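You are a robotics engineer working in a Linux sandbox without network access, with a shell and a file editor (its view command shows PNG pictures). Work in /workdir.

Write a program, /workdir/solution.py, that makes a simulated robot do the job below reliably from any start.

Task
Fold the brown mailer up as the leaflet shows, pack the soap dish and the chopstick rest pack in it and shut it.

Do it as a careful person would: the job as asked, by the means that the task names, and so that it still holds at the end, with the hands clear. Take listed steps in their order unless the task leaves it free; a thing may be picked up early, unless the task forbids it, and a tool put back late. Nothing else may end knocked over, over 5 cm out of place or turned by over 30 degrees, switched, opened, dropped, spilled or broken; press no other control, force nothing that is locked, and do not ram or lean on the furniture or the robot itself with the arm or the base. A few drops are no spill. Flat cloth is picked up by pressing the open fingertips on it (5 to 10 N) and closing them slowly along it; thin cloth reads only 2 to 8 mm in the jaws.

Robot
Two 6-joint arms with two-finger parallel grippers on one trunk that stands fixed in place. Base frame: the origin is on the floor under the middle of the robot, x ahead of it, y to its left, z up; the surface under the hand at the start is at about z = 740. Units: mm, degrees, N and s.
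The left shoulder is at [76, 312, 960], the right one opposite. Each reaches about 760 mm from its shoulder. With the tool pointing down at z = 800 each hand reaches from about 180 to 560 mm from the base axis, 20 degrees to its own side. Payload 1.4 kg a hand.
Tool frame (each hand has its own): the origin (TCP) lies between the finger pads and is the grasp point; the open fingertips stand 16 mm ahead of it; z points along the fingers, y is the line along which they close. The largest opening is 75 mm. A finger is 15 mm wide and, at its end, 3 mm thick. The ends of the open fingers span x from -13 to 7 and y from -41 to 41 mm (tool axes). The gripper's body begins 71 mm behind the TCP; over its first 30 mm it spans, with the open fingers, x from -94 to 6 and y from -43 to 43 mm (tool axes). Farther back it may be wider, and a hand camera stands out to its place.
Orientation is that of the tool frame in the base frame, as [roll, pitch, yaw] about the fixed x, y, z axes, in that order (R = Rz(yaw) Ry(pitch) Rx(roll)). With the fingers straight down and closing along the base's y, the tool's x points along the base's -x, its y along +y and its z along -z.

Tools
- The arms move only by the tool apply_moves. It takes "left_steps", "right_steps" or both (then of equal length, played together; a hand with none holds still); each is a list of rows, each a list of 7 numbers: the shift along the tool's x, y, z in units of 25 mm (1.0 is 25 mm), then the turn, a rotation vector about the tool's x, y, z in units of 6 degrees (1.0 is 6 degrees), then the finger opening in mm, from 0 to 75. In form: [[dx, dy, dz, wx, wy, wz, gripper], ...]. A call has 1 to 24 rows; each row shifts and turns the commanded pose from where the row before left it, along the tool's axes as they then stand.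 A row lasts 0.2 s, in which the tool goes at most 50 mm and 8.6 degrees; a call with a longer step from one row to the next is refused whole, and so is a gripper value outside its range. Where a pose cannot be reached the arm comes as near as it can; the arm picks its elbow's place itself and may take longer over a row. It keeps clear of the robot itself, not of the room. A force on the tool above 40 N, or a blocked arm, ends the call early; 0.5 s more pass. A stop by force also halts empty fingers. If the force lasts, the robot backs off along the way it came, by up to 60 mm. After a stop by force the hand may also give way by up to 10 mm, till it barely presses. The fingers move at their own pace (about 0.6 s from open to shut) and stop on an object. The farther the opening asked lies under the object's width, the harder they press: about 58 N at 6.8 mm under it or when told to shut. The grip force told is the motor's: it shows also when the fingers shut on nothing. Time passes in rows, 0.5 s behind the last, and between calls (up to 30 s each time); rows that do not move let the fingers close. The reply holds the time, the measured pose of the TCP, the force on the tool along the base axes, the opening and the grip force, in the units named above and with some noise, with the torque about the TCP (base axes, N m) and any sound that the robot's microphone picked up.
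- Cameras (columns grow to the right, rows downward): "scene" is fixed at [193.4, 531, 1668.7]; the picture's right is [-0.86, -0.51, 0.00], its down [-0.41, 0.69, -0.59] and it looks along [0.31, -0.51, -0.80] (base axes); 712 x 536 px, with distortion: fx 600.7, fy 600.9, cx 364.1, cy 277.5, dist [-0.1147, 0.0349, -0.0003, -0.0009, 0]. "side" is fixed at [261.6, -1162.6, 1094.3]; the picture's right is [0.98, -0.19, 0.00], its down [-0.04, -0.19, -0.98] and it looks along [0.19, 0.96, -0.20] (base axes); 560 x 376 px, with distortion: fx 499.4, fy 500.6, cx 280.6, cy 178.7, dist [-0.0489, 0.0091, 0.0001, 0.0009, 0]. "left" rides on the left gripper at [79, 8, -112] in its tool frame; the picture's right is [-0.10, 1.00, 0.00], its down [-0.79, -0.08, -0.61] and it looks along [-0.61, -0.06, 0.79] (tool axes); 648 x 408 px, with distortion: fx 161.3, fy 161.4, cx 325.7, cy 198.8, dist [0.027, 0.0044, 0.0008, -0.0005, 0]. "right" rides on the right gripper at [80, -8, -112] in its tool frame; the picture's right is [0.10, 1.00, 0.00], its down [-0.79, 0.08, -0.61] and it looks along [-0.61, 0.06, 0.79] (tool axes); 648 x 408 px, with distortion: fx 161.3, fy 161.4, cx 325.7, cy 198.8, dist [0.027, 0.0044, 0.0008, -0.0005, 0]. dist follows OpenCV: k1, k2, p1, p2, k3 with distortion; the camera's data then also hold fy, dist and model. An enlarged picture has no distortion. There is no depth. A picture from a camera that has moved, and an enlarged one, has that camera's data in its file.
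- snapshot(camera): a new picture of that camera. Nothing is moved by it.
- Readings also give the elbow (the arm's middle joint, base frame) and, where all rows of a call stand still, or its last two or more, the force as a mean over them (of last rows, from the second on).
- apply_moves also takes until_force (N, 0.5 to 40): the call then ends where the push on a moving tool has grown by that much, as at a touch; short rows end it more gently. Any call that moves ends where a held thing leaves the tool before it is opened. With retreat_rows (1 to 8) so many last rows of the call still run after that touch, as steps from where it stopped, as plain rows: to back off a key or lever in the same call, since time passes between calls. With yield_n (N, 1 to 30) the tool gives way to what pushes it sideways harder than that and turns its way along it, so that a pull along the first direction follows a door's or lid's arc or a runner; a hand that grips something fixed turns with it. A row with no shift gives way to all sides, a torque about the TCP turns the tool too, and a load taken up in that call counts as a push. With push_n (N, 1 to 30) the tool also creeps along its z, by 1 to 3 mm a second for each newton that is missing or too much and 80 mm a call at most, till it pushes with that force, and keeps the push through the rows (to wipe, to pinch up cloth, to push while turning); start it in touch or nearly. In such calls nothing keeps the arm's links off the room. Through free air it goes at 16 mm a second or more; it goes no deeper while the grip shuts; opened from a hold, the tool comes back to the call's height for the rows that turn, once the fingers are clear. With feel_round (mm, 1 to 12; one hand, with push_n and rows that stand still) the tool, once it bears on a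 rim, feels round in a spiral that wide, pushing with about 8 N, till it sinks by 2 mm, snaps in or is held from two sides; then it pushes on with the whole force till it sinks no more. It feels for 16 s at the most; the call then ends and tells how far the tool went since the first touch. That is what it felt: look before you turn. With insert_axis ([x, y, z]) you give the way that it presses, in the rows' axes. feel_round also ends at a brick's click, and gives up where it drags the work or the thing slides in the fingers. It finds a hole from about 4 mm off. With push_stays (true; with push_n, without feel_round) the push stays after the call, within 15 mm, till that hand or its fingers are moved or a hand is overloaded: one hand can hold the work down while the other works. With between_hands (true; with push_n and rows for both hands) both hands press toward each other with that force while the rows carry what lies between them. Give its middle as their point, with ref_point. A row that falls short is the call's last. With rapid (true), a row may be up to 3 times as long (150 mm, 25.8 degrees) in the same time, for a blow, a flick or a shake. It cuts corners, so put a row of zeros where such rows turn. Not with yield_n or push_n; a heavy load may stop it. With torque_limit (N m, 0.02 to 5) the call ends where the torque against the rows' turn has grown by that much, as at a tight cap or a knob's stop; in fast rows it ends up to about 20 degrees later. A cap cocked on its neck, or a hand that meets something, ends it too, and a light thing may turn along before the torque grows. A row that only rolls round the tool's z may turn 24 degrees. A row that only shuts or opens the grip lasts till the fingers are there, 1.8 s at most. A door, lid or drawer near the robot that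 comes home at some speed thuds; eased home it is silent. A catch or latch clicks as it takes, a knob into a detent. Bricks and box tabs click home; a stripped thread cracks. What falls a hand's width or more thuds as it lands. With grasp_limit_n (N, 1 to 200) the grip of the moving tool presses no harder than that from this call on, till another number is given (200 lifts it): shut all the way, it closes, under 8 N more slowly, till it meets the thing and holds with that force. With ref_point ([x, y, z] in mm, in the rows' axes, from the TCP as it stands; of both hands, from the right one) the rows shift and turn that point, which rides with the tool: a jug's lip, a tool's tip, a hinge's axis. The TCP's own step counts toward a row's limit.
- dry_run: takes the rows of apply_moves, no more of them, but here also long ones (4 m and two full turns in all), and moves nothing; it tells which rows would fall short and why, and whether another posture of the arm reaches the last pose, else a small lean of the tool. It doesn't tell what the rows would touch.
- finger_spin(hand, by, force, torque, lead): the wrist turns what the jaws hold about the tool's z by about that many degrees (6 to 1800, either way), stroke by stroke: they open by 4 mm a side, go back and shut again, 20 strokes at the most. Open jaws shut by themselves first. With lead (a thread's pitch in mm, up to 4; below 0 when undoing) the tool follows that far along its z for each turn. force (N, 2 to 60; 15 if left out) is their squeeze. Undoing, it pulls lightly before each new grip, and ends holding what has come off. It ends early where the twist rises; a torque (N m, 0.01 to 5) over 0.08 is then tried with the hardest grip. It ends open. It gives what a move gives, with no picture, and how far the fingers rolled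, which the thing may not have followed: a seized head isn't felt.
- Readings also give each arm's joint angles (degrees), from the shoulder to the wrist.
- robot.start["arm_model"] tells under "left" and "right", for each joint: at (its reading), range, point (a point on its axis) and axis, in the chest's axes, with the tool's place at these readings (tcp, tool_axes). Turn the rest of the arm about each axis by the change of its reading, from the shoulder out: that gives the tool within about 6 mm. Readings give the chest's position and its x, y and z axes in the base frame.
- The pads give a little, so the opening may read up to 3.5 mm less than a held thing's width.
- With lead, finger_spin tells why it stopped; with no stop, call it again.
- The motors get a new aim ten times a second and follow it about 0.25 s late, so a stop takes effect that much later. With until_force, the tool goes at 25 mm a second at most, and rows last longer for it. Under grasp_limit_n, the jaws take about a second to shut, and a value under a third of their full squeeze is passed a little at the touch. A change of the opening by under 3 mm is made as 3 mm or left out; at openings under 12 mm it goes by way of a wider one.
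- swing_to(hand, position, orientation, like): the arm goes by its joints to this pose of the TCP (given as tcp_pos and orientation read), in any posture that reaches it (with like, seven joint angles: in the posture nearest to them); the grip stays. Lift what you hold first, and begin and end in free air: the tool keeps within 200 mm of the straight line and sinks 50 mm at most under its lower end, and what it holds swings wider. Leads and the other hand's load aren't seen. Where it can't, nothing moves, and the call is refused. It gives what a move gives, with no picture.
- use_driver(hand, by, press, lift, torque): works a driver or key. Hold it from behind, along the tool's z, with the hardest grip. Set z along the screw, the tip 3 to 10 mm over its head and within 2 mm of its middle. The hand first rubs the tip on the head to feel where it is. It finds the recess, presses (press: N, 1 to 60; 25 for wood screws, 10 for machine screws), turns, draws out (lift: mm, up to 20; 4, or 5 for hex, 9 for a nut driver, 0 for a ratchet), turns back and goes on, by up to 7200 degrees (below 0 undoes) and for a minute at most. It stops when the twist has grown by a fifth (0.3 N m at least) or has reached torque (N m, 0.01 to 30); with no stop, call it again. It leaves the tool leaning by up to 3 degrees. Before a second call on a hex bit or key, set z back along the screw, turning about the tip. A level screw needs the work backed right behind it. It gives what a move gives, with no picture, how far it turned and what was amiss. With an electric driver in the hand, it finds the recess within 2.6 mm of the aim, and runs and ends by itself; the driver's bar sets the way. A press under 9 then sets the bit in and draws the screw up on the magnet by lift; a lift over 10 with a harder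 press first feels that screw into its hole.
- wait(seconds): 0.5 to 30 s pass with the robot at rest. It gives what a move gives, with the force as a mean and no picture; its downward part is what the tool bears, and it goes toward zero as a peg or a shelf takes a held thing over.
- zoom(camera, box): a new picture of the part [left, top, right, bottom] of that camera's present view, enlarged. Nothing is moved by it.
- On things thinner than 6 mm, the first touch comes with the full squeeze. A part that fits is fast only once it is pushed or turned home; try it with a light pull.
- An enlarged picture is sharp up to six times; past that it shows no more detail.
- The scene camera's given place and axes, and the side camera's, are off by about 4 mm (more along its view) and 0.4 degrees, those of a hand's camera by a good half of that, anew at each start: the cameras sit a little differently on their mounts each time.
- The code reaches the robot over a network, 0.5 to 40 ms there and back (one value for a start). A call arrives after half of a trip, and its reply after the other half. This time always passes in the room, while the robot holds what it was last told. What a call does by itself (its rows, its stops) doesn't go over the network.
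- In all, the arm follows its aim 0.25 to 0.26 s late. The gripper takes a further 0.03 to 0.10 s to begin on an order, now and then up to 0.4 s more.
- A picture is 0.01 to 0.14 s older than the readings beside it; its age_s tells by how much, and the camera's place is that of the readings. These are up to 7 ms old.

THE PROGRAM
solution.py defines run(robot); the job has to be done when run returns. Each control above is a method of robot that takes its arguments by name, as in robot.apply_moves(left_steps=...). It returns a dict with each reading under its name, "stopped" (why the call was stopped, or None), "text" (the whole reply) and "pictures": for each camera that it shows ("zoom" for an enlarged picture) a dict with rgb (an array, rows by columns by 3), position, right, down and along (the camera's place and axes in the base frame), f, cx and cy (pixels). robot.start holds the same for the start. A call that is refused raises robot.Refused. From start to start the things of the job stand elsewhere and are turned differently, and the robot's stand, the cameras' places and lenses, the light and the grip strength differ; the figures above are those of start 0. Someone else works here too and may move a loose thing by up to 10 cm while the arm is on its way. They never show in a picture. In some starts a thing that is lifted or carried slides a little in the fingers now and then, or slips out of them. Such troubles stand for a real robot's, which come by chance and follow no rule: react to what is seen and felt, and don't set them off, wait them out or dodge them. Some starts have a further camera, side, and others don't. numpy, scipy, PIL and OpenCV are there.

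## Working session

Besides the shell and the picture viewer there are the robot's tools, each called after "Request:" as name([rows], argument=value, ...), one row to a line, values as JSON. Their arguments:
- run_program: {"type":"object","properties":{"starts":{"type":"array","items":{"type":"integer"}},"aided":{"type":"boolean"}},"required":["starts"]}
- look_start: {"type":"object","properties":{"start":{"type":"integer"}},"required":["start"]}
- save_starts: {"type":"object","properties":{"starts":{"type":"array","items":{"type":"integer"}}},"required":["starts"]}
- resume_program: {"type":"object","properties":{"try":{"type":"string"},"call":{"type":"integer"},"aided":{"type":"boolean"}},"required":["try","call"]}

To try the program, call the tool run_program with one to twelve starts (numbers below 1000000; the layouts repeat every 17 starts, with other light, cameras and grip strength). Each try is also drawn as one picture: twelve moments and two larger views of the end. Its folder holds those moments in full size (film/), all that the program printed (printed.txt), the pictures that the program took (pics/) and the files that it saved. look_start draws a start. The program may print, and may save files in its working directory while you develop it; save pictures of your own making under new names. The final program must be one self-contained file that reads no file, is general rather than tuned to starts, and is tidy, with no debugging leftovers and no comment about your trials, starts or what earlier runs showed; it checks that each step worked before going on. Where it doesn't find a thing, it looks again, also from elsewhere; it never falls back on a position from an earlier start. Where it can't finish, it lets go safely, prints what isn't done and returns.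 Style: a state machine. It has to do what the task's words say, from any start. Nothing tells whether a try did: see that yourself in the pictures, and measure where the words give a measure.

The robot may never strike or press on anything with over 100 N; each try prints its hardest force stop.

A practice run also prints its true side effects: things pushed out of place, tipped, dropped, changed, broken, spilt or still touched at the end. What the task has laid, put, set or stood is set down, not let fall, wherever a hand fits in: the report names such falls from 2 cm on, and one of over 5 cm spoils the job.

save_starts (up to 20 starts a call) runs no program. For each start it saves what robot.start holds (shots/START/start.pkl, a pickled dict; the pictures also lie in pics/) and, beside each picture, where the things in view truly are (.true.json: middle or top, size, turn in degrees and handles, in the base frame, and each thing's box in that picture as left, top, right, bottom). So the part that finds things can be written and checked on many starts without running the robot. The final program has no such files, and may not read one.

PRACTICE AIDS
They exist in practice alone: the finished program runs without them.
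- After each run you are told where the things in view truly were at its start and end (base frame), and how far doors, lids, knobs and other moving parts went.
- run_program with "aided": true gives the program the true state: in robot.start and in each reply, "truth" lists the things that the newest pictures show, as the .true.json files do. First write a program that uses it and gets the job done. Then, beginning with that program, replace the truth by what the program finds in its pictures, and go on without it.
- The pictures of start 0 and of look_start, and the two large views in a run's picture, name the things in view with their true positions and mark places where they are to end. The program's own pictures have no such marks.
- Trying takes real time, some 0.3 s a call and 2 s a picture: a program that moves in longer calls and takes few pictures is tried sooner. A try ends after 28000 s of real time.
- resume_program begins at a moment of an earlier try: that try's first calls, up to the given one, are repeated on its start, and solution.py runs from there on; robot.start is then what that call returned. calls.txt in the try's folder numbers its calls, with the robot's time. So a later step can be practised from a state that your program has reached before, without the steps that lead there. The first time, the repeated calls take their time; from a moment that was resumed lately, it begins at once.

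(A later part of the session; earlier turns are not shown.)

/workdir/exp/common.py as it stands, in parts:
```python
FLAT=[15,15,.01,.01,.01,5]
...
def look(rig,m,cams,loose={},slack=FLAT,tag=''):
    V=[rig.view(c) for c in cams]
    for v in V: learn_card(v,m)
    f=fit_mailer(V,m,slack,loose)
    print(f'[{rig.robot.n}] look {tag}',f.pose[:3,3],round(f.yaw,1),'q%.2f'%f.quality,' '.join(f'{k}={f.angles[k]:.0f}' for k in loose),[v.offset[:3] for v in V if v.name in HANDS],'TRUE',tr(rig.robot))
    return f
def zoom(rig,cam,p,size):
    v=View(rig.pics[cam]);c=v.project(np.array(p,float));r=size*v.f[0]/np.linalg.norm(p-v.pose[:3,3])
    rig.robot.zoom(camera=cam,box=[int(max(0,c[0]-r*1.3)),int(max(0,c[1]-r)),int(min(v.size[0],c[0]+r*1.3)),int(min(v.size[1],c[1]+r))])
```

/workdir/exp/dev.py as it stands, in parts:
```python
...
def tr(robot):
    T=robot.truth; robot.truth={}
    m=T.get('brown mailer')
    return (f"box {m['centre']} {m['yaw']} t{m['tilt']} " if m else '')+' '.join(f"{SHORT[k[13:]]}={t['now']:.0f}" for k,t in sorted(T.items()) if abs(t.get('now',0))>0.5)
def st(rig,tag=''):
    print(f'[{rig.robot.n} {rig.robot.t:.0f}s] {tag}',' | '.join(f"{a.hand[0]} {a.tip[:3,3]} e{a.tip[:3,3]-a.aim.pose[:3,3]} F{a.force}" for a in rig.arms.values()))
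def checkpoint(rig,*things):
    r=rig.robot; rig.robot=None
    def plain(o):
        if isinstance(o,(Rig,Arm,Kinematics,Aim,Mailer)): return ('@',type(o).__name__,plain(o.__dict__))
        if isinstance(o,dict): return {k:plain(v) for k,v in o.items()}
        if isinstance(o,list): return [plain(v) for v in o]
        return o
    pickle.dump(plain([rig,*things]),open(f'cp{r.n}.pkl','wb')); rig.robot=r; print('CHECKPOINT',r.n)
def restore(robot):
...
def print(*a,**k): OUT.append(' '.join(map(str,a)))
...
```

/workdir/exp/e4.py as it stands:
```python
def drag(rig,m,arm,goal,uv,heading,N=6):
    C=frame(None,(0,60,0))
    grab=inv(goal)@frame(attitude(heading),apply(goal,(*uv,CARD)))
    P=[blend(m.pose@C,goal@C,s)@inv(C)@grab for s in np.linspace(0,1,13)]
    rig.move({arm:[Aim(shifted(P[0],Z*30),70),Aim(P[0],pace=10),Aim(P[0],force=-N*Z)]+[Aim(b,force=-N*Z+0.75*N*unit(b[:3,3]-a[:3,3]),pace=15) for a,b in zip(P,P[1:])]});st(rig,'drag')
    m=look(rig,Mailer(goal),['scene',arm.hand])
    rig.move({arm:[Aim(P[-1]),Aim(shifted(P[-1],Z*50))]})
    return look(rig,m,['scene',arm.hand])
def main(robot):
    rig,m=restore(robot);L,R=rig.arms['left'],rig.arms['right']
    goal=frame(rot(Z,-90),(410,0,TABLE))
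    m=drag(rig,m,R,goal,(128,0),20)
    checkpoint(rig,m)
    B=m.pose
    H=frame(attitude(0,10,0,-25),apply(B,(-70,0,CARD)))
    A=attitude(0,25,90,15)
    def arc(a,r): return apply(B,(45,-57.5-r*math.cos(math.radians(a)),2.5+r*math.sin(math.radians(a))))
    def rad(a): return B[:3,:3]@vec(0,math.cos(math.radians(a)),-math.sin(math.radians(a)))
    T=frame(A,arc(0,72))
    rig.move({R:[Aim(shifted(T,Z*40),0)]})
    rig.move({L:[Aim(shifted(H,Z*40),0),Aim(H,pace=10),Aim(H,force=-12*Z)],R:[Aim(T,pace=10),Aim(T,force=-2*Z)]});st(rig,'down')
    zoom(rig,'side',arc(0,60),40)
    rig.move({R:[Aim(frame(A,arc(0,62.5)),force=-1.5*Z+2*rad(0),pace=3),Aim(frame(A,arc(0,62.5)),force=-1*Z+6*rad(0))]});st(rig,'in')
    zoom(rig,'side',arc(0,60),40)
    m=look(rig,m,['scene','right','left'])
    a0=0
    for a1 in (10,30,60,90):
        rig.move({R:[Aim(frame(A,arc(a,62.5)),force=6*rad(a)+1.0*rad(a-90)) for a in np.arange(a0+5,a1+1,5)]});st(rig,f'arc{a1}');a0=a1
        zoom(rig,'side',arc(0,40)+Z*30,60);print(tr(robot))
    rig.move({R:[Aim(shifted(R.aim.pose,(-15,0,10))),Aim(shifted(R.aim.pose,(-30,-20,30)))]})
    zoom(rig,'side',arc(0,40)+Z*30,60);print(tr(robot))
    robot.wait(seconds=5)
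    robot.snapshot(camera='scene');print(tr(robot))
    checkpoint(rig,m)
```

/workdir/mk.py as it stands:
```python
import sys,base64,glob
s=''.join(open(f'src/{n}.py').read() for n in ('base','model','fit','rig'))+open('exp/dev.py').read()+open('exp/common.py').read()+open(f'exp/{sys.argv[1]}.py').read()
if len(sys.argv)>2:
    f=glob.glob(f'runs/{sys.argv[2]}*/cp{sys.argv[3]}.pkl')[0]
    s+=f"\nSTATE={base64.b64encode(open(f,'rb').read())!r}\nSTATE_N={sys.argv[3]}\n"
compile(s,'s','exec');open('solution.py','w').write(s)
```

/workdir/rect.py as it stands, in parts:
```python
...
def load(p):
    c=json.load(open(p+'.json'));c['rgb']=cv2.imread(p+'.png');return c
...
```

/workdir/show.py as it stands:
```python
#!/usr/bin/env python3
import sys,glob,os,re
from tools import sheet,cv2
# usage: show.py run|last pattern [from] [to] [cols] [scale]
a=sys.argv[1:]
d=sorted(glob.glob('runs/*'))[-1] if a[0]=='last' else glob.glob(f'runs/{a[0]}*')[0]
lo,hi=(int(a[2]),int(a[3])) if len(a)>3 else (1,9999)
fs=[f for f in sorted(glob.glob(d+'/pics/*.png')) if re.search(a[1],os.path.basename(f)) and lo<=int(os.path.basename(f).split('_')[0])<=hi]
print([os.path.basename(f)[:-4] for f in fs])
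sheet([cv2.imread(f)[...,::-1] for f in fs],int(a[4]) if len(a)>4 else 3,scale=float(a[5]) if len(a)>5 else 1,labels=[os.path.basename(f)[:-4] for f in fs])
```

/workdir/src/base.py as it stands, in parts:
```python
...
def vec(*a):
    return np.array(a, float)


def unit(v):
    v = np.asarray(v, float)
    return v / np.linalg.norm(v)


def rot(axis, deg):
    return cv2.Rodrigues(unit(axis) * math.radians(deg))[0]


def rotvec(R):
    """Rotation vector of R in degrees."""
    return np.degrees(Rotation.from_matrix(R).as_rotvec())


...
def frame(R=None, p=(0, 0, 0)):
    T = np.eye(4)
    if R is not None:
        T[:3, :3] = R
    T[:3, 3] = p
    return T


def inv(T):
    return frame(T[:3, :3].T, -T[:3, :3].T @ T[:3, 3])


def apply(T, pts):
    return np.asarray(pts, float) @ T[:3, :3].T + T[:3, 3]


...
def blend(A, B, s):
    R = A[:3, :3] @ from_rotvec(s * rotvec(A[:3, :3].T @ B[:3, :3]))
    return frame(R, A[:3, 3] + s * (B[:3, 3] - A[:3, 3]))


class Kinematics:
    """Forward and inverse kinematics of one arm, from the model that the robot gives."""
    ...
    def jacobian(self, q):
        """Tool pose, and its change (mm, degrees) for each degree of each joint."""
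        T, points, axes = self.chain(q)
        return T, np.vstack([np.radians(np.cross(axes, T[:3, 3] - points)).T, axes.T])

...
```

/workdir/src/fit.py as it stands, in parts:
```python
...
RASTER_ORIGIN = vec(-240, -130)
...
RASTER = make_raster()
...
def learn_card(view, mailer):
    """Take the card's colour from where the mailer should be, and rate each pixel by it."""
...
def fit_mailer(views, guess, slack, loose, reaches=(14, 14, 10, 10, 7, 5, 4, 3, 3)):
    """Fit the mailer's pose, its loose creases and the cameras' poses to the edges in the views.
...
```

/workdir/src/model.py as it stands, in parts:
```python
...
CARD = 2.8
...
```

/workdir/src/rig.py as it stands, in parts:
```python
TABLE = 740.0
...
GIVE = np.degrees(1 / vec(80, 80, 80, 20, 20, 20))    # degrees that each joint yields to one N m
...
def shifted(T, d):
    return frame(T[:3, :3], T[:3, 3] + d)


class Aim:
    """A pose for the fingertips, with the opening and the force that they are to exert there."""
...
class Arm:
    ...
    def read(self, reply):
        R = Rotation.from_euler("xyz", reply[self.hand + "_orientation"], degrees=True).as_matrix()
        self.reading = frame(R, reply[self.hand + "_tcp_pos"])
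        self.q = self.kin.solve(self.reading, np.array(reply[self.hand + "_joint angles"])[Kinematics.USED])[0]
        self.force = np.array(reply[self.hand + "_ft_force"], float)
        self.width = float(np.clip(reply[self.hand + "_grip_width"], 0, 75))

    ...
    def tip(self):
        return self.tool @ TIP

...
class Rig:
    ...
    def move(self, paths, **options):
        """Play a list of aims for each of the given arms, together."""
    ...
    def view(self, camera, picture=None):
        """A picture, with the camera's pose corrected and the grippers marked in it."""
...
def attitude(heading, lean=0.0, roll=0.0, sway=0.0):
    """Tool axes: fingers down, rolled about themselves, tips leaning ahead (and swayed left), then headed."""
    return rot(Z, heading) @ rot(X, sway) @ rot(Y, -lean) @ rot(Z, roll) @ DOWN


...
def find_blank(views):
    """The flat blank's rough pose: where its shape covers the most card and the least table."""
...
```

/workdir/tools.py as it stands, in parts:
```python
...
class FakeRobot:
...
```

```bash
cd /workdir && ./p; ./show.py last zoom 1 999 4 0.85
```

```text
runs/008_start12
[22 30s] drag l [431.4 221.8 841. ] e[0.8 0.5 0.6] F[-1. 0. 0.6] | r [412.1 -130.7 743.9] e[2.1 -2.7 1.1] F[-5.6 -0.4 5.4]
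[24] look [415.2 -5.9 740. ] -92.0 q0.07 [([-0.8, -1.2, -0.2])] TRUE box [421.0, -11.0, 742.0] -114.0 t0
[27] look [416. -7.1 740. ] -94.0 q0.09 [([-0.1, -0.2, -0.3])] TRUE box [421.0, -11.0, 742.0] -113.0 t0
CHECKPOINT 27
[29 39s] down l [418.1 65.4 742.3] e[-2.6 2.7 -0.5] F[0.5 2. 14.5] | r [283.5 -44.4 746. ] e[-0.2 -1.3 3.5] F[-2.8 -1.5 7.3]
[31 41s] in l [418.2 65.4 742.5] e[-2.6 2.7 -0.3] F[0.4 4.2 12.7] | r [313.3 -38.7 751.9] e[20.2 5. 9.4] F[-1.4 -2.2 0.9]
[35] look [417.4 -7.1 740. ] -95.5 q0.15 [([-1.2, 0.3, 0.1]), ([0.2, 0.2, 2.2])] TRUE box [422.0, -11.0, 741.0] -113.0 t0
[36 42s] arc10 l [418.1 65.5 742.5] e[-2.6 2.8 -0.3] F[0.9 2.2 13.4] | r [315. -37.3 765.7] e[20.9 6.5 12.3] F[0.6 1. -1.9]
box [422.0, -11.0, 741.0] -113.0 t0
[38 44s] arc30 l [418.2 65.4 742.5] e[-2.6 2.7 -0.3] F[0.5 2.7 13.4] | r [317.4 -42.7 780.4] e[15.9 1.6 6.7] F[-0.2 -0.3 -2.1]
box [422.0, -11.0, 741.0] -113.0 t0
[40 45s] arc60 l [418.2 65.4 742.5] e[-2.6 2.7 -0.3] F[0.2 3.3 13.5] | r [328.2 -51.3 793.6] e[3.9 -5.4 -3. ] F[-1.7 -0.6 -0.1]
box [422.0, -11.0, 741.0] -113.0 t0
[42 47s] arc90 l [418.1 65.4 742.5] e[-2.6 2.7 -0.3] F[-0.4 1.4 12.8] | r [345.5 -59. 789.2] e[-10. -11. -15.8] F[-1.1 -1.7 -1.6]
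box [422.0, -11.0, 741.0] -113.0 t0
box [422.0, -11.0, 741.0] -113.0 t0
box [422.0, -11.0, 741.0] -113.0 t0
CHECKPOINT 47
['037_zoom', '039_zoom', '044_zoom', '046_zoom', '048_zoom', '051_zoom', '053_zoom']
```

View /workdir/pics/m.png

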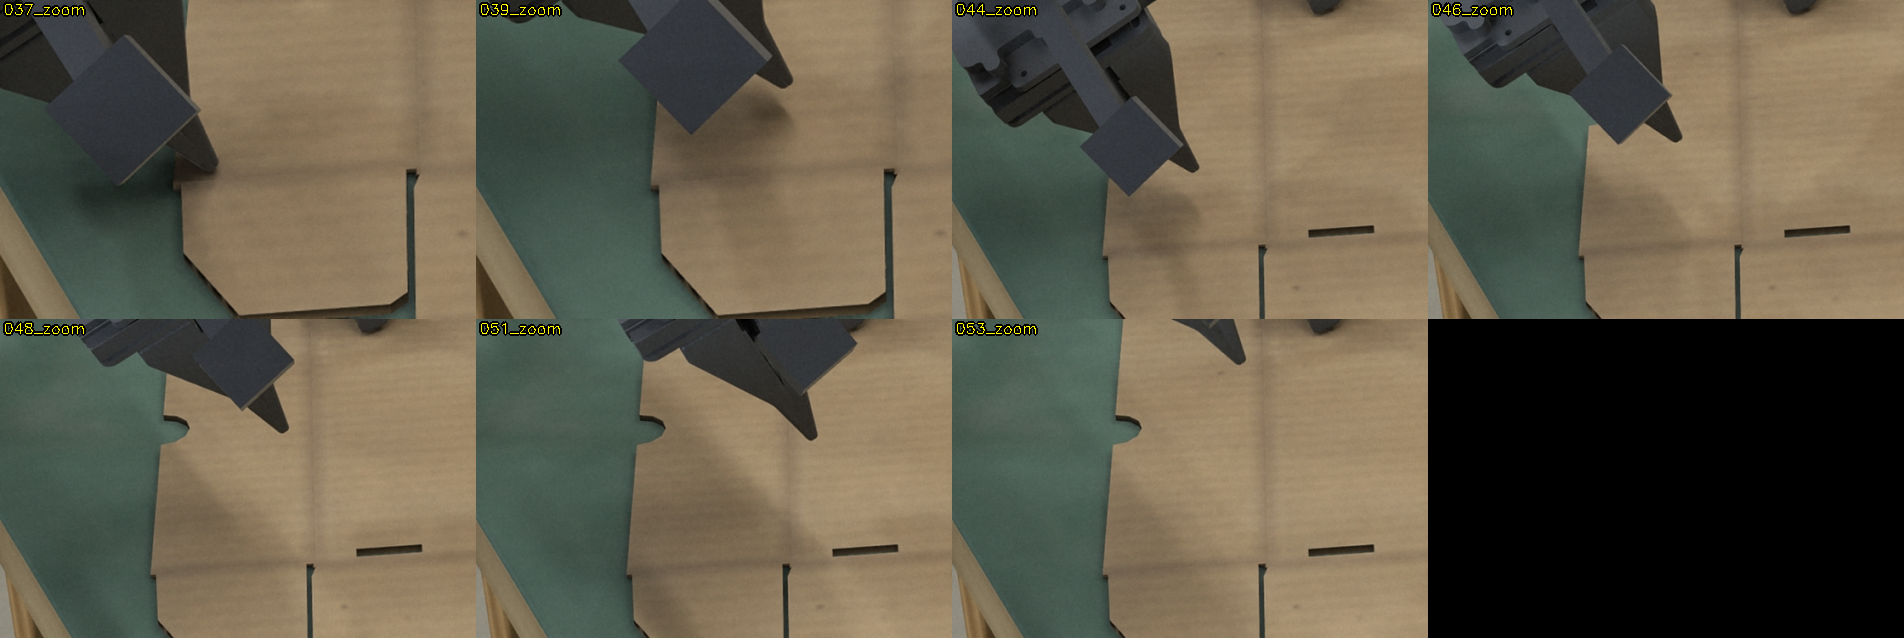

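```bash
cd /workdir && cat >> exp/common.py <<'E'
def refind(rig,cams):
    V=[rig.view(c) for c in cams]
    m=find_blank(V)
    for v in V: learn_card(v,m)
    f=fit_mailer(V,m,FLAT,{})
    print(f'[{rig.robot.n}] refind',f.pose[:3,3],round(f.yaw,1),'q%.2f'%f.quality,'TRUE',tr(rig.robot))
    return f
DEPTH=ndimage.distance_transform_edt(RASTER>0)/2
def depth(uv):
    ij=np.round((np.asarray(uv)[:2]-RASTER_ORIGIN)*2).astype(int);return DEPTH[ij[1],ij[0]]
def drag2(rig,m,goal,N=5):
    C=frame(None,(0,60,0));turn=rotvec(goal[:3,:3]@m.pose[:3,:3].T)[2]
    poses=[blend(m.pose@C,goal@C,s)@inv(C) for s in np.linspace(0,1,13)]
    A={};Bq={};Cq={}
    for arm in rig.arms.values():
        d=m.pose[:3,:3].T@rot(Z,-turn/2)@(-arm.side*Y)
        uv=next(p for p in [vec(0,60,CARD+1)+r*d for r in range(160,60,-5)] if depth(p)>14)
        P=[frame(attitude(arm.side*25,10,0,arm.side*10),apply(B,uv)) for B in poses]
        A[arm]=[Aim(shifted(P[0],Z*30),0),Aim(P[0],pace=10),Aim(P[0],force=-N*Z)]
        Bq[arm]=[Aim(b,force=-N*Z+0.7*N*unit(b[:3,3]-a[:3,3])*min(1,.5+k/2)) for k,(a,b) in enumerate(zip(P,P[1:]))]
        Cq[arm]=[Aim(P[-1]),Aim(shifted(P[-1],Z*60))]
    rig.move(A);rig.move(Bq);st(rig,'drag');rig.move(Cq)
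    return refind(rig,['scene','left','right'])
E
python3 - <<'E'
s=open('/workdir/exp/e4.py').read()
s=s[s.index('def main'):].replace("drag(rig,m,R,goal,(128,0),20)","drag2(rig,m,goal)")
open('/workdir/exp/e4.py','w').write(s)
E
python3 mk.py e4 006 20
```

```text
(no output)
```

Request:
resume_program(try="006_start12", call=20, aided=true)

```text
start 12: the program ran to its end; ended at 40 s after 10 calls; force stops 1, the hardest at 40 N; side effects: none; picture: runs/009_start12/film.png
truly, at the start (base frame, mm): brown mailer middle [384.0, -7.0, 741.0], turned -128.0 degrees; soap dish middle [530.0, 313.0, 749.0], turned 112.0 degrees; brown mailer inside top [387.0, -9.0, 743.0], turned -128.0 degrees; chopstick rest pack middle [433.0, -319.0, 748.0], turned 134.0 degrees; brown mailer right back ear middle [379.0, -155.0, 741.0], turned to 0.0 degrees (shut 90.0, open 0.0); brown mailer right outer wall middle [306.0, -109.0, 741.0], turned to -0.0 degrees (shut 90.0, open 0.0); brown mailer right wall top middle [285.0, -135.0, 741.0], turned to 0.0 degrees (shut 90.0, open 0.0); brown mailer right inner wall middle [265.0, -161.0, 741.0], turned to 0.0 degrees (shut 90.0, open 0.0); brown mailer right lid wing middle [456.0, -200.0, 741.0], turned to 0.0 degrees (shut 90.0, open 0.0); brown mailer back wall middle [453.0, -60.0, 741.0], turned to -0.0 degrees (shut 90.0, open 0.0); brown mailer right front ear middle [242.0, -50.0, 741.0], turned to -0.0 degrees (shut 90.0, open 0.0); brown mailer lid middle [521.0, -113.0, 741.0], turned to -0.0 degrees (shut 90.0, open 0.0); brown mailer front wall middle [315.0, 46.0, 741.0], turned to 0.0 degrees (shut 90.0, open 0.0); brown mailer tuck flap middle [587.0, -163.0, 741.0], turned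 to -0.0 degrees (shut 90.0, open 0.0); brown mailer left back ear middle [526.0, 36.0, 741.0], turned to 0.0 degrees (shut 90.0, open 0.0); brown mailer left lid wing middle [589.0, -27.0, 741.0], turned to 0.0 degrees (shut 90.0, open 0.0)
truly, at the end (base frame, mm): brown mailer middle [400.0, -3.0, 742.0], turned -99.0 degrees; soap dish middle [530.0, 313.0, 749.0], turned 112.0 degrees; brown mailer inside top [404.0, -4.0, 743.0], turned -99.0 degrees; chopstick rest pack middle [433.0, -319.0, 748.0], turned 134.0 degrees; brown mailer left outer wall middle [420.0, 123.0, 742.0], turned to 0.0 degrees (shut 90.0, open 0.0); brown mailer front wall middle [314.0, 10.0, 742.0], turned to 0.0 degrees (shut 90.0, open 0.0); brown mailer left wall top middle [426.0, 156.0, 742.0], turned to 0.1 degrees (shut 90.0, open 0.0); brown mailer right front ear middle [296.0, -109.0, 742.0], turned to 0.0 degrees (shut 90.0, open 0.0); brown mailer left front ear middle [334.0, 129.0, 742.0], turned to 0.0 degrees (shut 90.0, open 0.0); brown mailer left back ear middle [504.0, 102.0, 742.0], turned to 0.0 degrees (shut 90.0, open 0.0); brown mailer left inner wall middle [431.0, 189.0, 742.0], turned to -0.0 degrees (shut 90.0, open 0.0); brown mailer back wall middle [487.0, -17.0, 742.0], turned to -0.0 degrees (shut 90.0, open 0.0); brown mailer right outer wall middle [380.0, -130.0, 742.0], turned to 0.0 degrees (shut 90.0, open 0.0); brown mailer right wall top middle [374.0, -163.0, 742.0], turned to -0.0 degrees (shut 90.0, open 0.0); brown mailer left lid wing middle [589.0, 77.0, 742.0], turned to 0.0 degrees (shut 90.0, open 0.0); brown mailer lid middle [571.0, -31.0, 742.0], turned to -0.0 degrees (shut 90.0, open 0.0)
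truly, parts that move: brown mailer right back ear turns from 90 (shut) to 0 (open) degrees: 0 at the start, 0 to 0 on the way, 0 at the end; brown mailer right outer wall turns from 90 (shut) to 0 (open) degrees: -0 at the start, -0 to -0 on the way, 0 at the end; brown mailer right wall top turns from 90 (shut) to 0 (open) degrees: 0 at the start, 0 to 0 on the way, -0 at the end; brown mailer right inner wall turns from 90 (shut) to 0 (open) degrees: 0 at the start, 0 to 0 on the way, 0 at the end; brown mailer right lid wing turns from 90 (shut) to 0 (open) degrees: 0 at the start, 0 to 0 on the way, 0 at the end; brown mailer back wall turns from 90 (shut) to 0 (open) degrees: -0 at the start, -0 to -0 on the way, -0 at the end; brown mailer right front ear turns from 90 (shut) to 0 (open) degrees: -0 at the start, -0 to -0 on the way, 0 at the end; brown mailer lid turns from 90 (shut) to 0 (open) degrees: -0 at the start, -0 to -0 on the way, -0 at the end
real 20 EXC Trouble('stopped in row 6 (right hand): the force on the tool passed its limit at 40 N (the readings are from after the stop); the commanded pose is now the measured one') [('run', 774), ('main',
```

```bash
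cd /workdir && ./p; ./show.py last zoom 1 999 4 0.85
```

```text
runs/009_start12
[22 29s] drag l [421.3 147.7 743.7] e[3. -3.7 -0.1] F[3.1 -1.7 4.3] | r [505.2 -119.7 745.9] e[-5.1 -1.4 2.1] F[-4.9 -2.7 3.9]
[26] refind [389.8 2.7 740. ] -103.2 q0.98 TRUE box [392.0, -1.0, 742.0] -103.0 t0
CHECKPOINT 26
[28 38s] down l [402.8 72.3 742.1] e[-2.9 1.4 -0.7] F[-0.4 1.9 14.1] | r [253.5 -13.9 744.2] e[0.1 -2.3 1.7] F[-1.3 0.7 6.3]
 ! 30 stopped in row 6 (right hand): the force on the tool passed its limit at 40 N (the readings are from after the stop); the commanded pose is now the measured one
EXC Trouble('stopped in row 6 (right hand): the force on the tool passed its limit at 40 N (the readings are from after the stop); the commanded pose is now the measured one') [('run', 774), ('main', 848), ('move', 609), ('send', 599)]
['036_zoom']
```

View /workdir/pics/m.png

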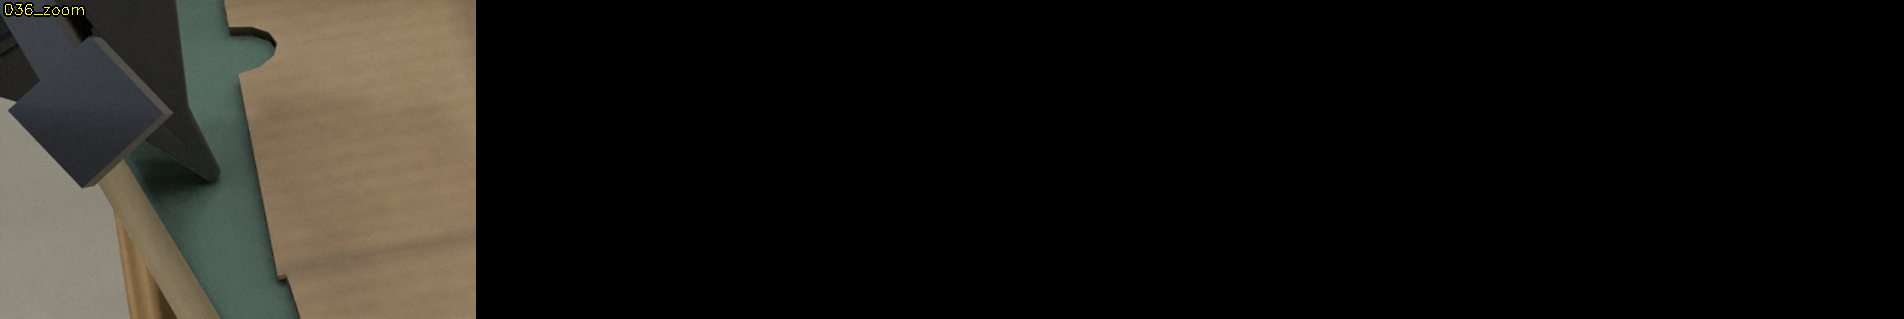

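```bash
cd /workdir && cat > a.py <<'E'
from tools import *
np.set_printoptions(precision=2)
L=pickle.load(open('runs/009_start12/log.pkl','rb'))
for n,name,kw,r in L:
    if n in (28,30):
        print(n,{k:v for k,v in r.items() if k.startswith('right') or k=='left_ft_force'});print(np.array(kw['right_steps'])[-7:]*[25,25,25,6,6,6,1])
K=Kinematics(FakeRobot(12).start,'right')
q=np.array(r['right_joint angles'])[K.USED];T,J=K.jacobian(q);J=J[:3]*180/np.pi/1000
print(np.linalg.inv(J@np.diag(np.radians(GIVE))@J.T)/1000)
E
python3 a.py
```

```text
28 {'left_ft_force': [-0.4, 1.9, 14.1], 'right_tcp_pos': [250.4, -14.2, 756.8], 'right_orientation': [-154.9, 13.3, -86.7], 'right_ft_force': [-1.3, 0.7, 6.3], 'right_wrist_torque': [-0.06, 0.04, -0.05], 'right_grip_width': 0.0, 'right_grasp_force': 41.6, 'right_joint angles': [67.6, 28.4, 0.0, 131.9, -3.2, 107.0, -26.2], 'right_elbow': [115.0, -165.1, 1191.9], "right joints allow a turn about the tool's z of": [20.0, 0.0]}
[[-0. -0. -0.  0. -0.  0.  0.]
 [-0. -0. -0.  0. -0.  0.  0.]
 [-0.  0. -0.  0. -0.  0.  0.]
 [ 0.  0.  0. -0.  0.  0.  0.]
 [-0. -0. -0.  0. -0.  0.  0.]
 [ 0. -0. -0.  0. -0.  0.  0.]
 [-0. -0.  0.  0. -0.  0.  0.]]
30 {'left_ft_force': [0.8, -0.2, -1.1], 'right_tcp_pos': [264.7, -17.9, 759.6], 'right_orientation': [-154.7, 13.5, -87.8], 'right_ft_force': [0.4, 0.5, 0.0], 'right_wrist_torque': [-0.01, -0.05, 0.04], 'right_grip_width': 0.0, 'right_grasp_force': 0.0, 'right_joint angles': [65.1, 28.3, 0.0, 131.2, -3.1, 106.5, -27.5], 'right_elbow': [121.1, -168.0, 1191.8], "right joints allow a turn about the tool's z of": [30.0, -20.0]}
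[[-0.07 -5.14  1.06  0.32 -0.11  0.34  0.  ]
 [-0.48 -4.46  0.84  0.33 -0.14  0.18  0.  ]
 [-0.45 -4.32  0.79  0.35 -0.13  0.14  0.  ]
 [-0.33 -4.28  0.78  0.36 -0.11  0.12  0.  ]
 [ 0.28 -6.36 -0.05  1.21  0.15  0.32  0.  ]
 [ 0.33 -6.36 -0.01  1.21  0.17  0.32  0.  ]]
[[ 0.58  0.1  -0.5 ]
 [ 0.1   0.31 -0.36]
 [-0.5  -0.36  1.14]]
```

```bash
cd /workdir && cat > exp/e5.py <<'E'
def main(robot):
    rig,m=restore(robot);L,R=rig.arms['left'],rig.arms['right']
    m=drag2(rig,m,frame(rot(Z,-86),(420,0,TABLE)),N=3)
    B=m.pose
    H=frame(attitude(0,10,0,-25),apply(B,(-30,0,CARD)))
    A=attitude(0,15,90,15)
    def arc(a,r): return apply(B,(45,-57.5-r*math.cos(math.radians(a)),z0+r*math.sin(math.radians(a))))
    def rad(a): return B[:3,:3]@vec(0,math.cos(math.radians(a)),-math.sin(math.radians(a)))
    z0=3.5
    T=frame(A,arc(0,66.5))
    rig.move({R:[Aim(shifted(T,Z*40),0)]})
    rig.move({L:[Aim(shifted(H,Z*40),0),Aim(H,pace=10),Aim(H,force=-15*Z)],R:[Aim(shifted(T,6*Z),pace=10)]});st(rig,'hover')
    m=look(rig,m,['scene','right','left'])
    checkpoint(rig,m)
    rig.move({R:[Aim(T,pace=3),Aim(T,force=-1.5*Z)]});st(rig,'down')
    z0=R.tip[2,3]-TABLE
    zoom(rig,'side',arc(0,60),40)
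    m=look(rig,m,['right'],slack=[.01]*6)
    rig.move({R:[Aim(frame(A,arc(0,62.5)),force=-.5*Z+2*rad(0),pace=2),Aim(frame(A,arc(0,62.5)),force=-.5*Z+5*rad(0))]});st(rig,'in')
    zoom(rig,'side',arc(0,60),40)
    m=look(rig,m,['scene','right'])
    a0=0
    for a1 in (10,30,60,90):
        rig.move({R:[Aim(frame(A,arc(a,62.5)),force=5*rad(a)+1.0*rad(a-90)) for a in np.arange(a0+5,a1+1,5)]});st(rig,f'arc{a1}');a0=a1
        zoom(rig,'side',arc(0,40)+Z*30,60);print(tr(robot))
    rig.move({R:[Aim(shifted(R.aim.pose,(-15,0,10))),Aim(shifted(R.aim.pose,(-30,-20,30)))]})
    zoom(rig,'side',arc(0,40)+Z*30,60);print(tr(robot))
    robot.wait(seconds=5)
    robot.snapshot(camera='scene');print(tr(robot))
    checkpoint(rig,m)
E
python3 mk.py e5 009 26
```

```text
(no output)
```

```bash
cd /workdir && tail -12 runs/009_start12/calls.txt
```

```text
19 23.1 s snapshot
20 23.2 s snapshot
21 26.0 s apply_moves
22 29.0 s apply_moves
23 30.5 s apply_moves
24 30.6 s snapshot
25 30.6 s snapshot
26 30.6 s snapshot
27 34.4 s apply_moves
28 37.6 s apply_moves
29 37.6 s zoom
30 39.6 s apply_moves
```

```bash
cd /workdir && ls && wc -l src/*.py exp/*.py && cat mk.py p show.py
```

```text
a.py
exp
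mk.py
p
pics
rect.py
runs
shots
show.py
solution.py
src
start0
t2.py
tools.py
truthtab.py
  102 src/base.py
  278 src/fit.py
   99 src/model.py
  244 src/rig.py
   56 exp/common.py
   54 exp/dev.py
   33 exp/dev0.py
   32 exp/e1.py
   33 exp/e2.py
   16 exp/e3.py
   26 exp/e4.py
   30 exp/e5.py
 1003 total
import sys,base64,glob
s=''.join(open(f'src/{n}.py').read() for n in ('base','model','fit','rig'))+open('exp/dev.py').read()+open('exp/common.py').read()+open(f'exp/{sys.argv[1]}.py').read()
if len(sys.argv)>2:
    f=glob.glob(f'runs/{sys.argv[2]}*/cp{sys.argv[3]}.pkl')[0]
    s+=f"\nSTATE={base64.b64encode(open(f,'rb').read())!r}\nSTATE_N={sys.argv[3]}\n"
compile(s,'s','exec');open('solution.py','w').write(s)
#!/bin/bash
d=$(ls -d runs/${1}* | tail -1); echo $d; sed 's/ *$//' $d/out.txt | sed 's/  */ /g; s/\[ /[/g; s/array//g' | cut -c1-${2:-330}
#!/usr/bin/env python3
import sys,glob,os,re
from tools import sheet,cv2
# usage: show.py run|last pattern [from] [to] [cols] [scale]
a=sys.argv[1:]
d=sorted(glob.glob('runs/*'))[-1] if a[0]=='last' else glob.glob(f'runs/{a[0]}*')[0]
lo,hi=(int(a[2]),int(a[3])) if len(a)>3 else (1,9999)
fs=[f for f in sorted(glob.glob(d+'/pics/*.png')) if re.search(a[1],os.path.basename(f)) and lo<=int(os.path.basename(f).split('_')[0])<=hi]
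print([os.path.basename(f)[:-4] for f in fs])
sheet([cv2.imread(f)[...,::-1] for f in fs],int(a[4]) if len(a)>4 else 3,scale=float(a[5]) if len(a)>5 else 1,labels=[os.path.basename(f)[:-4] for f in fs])
```

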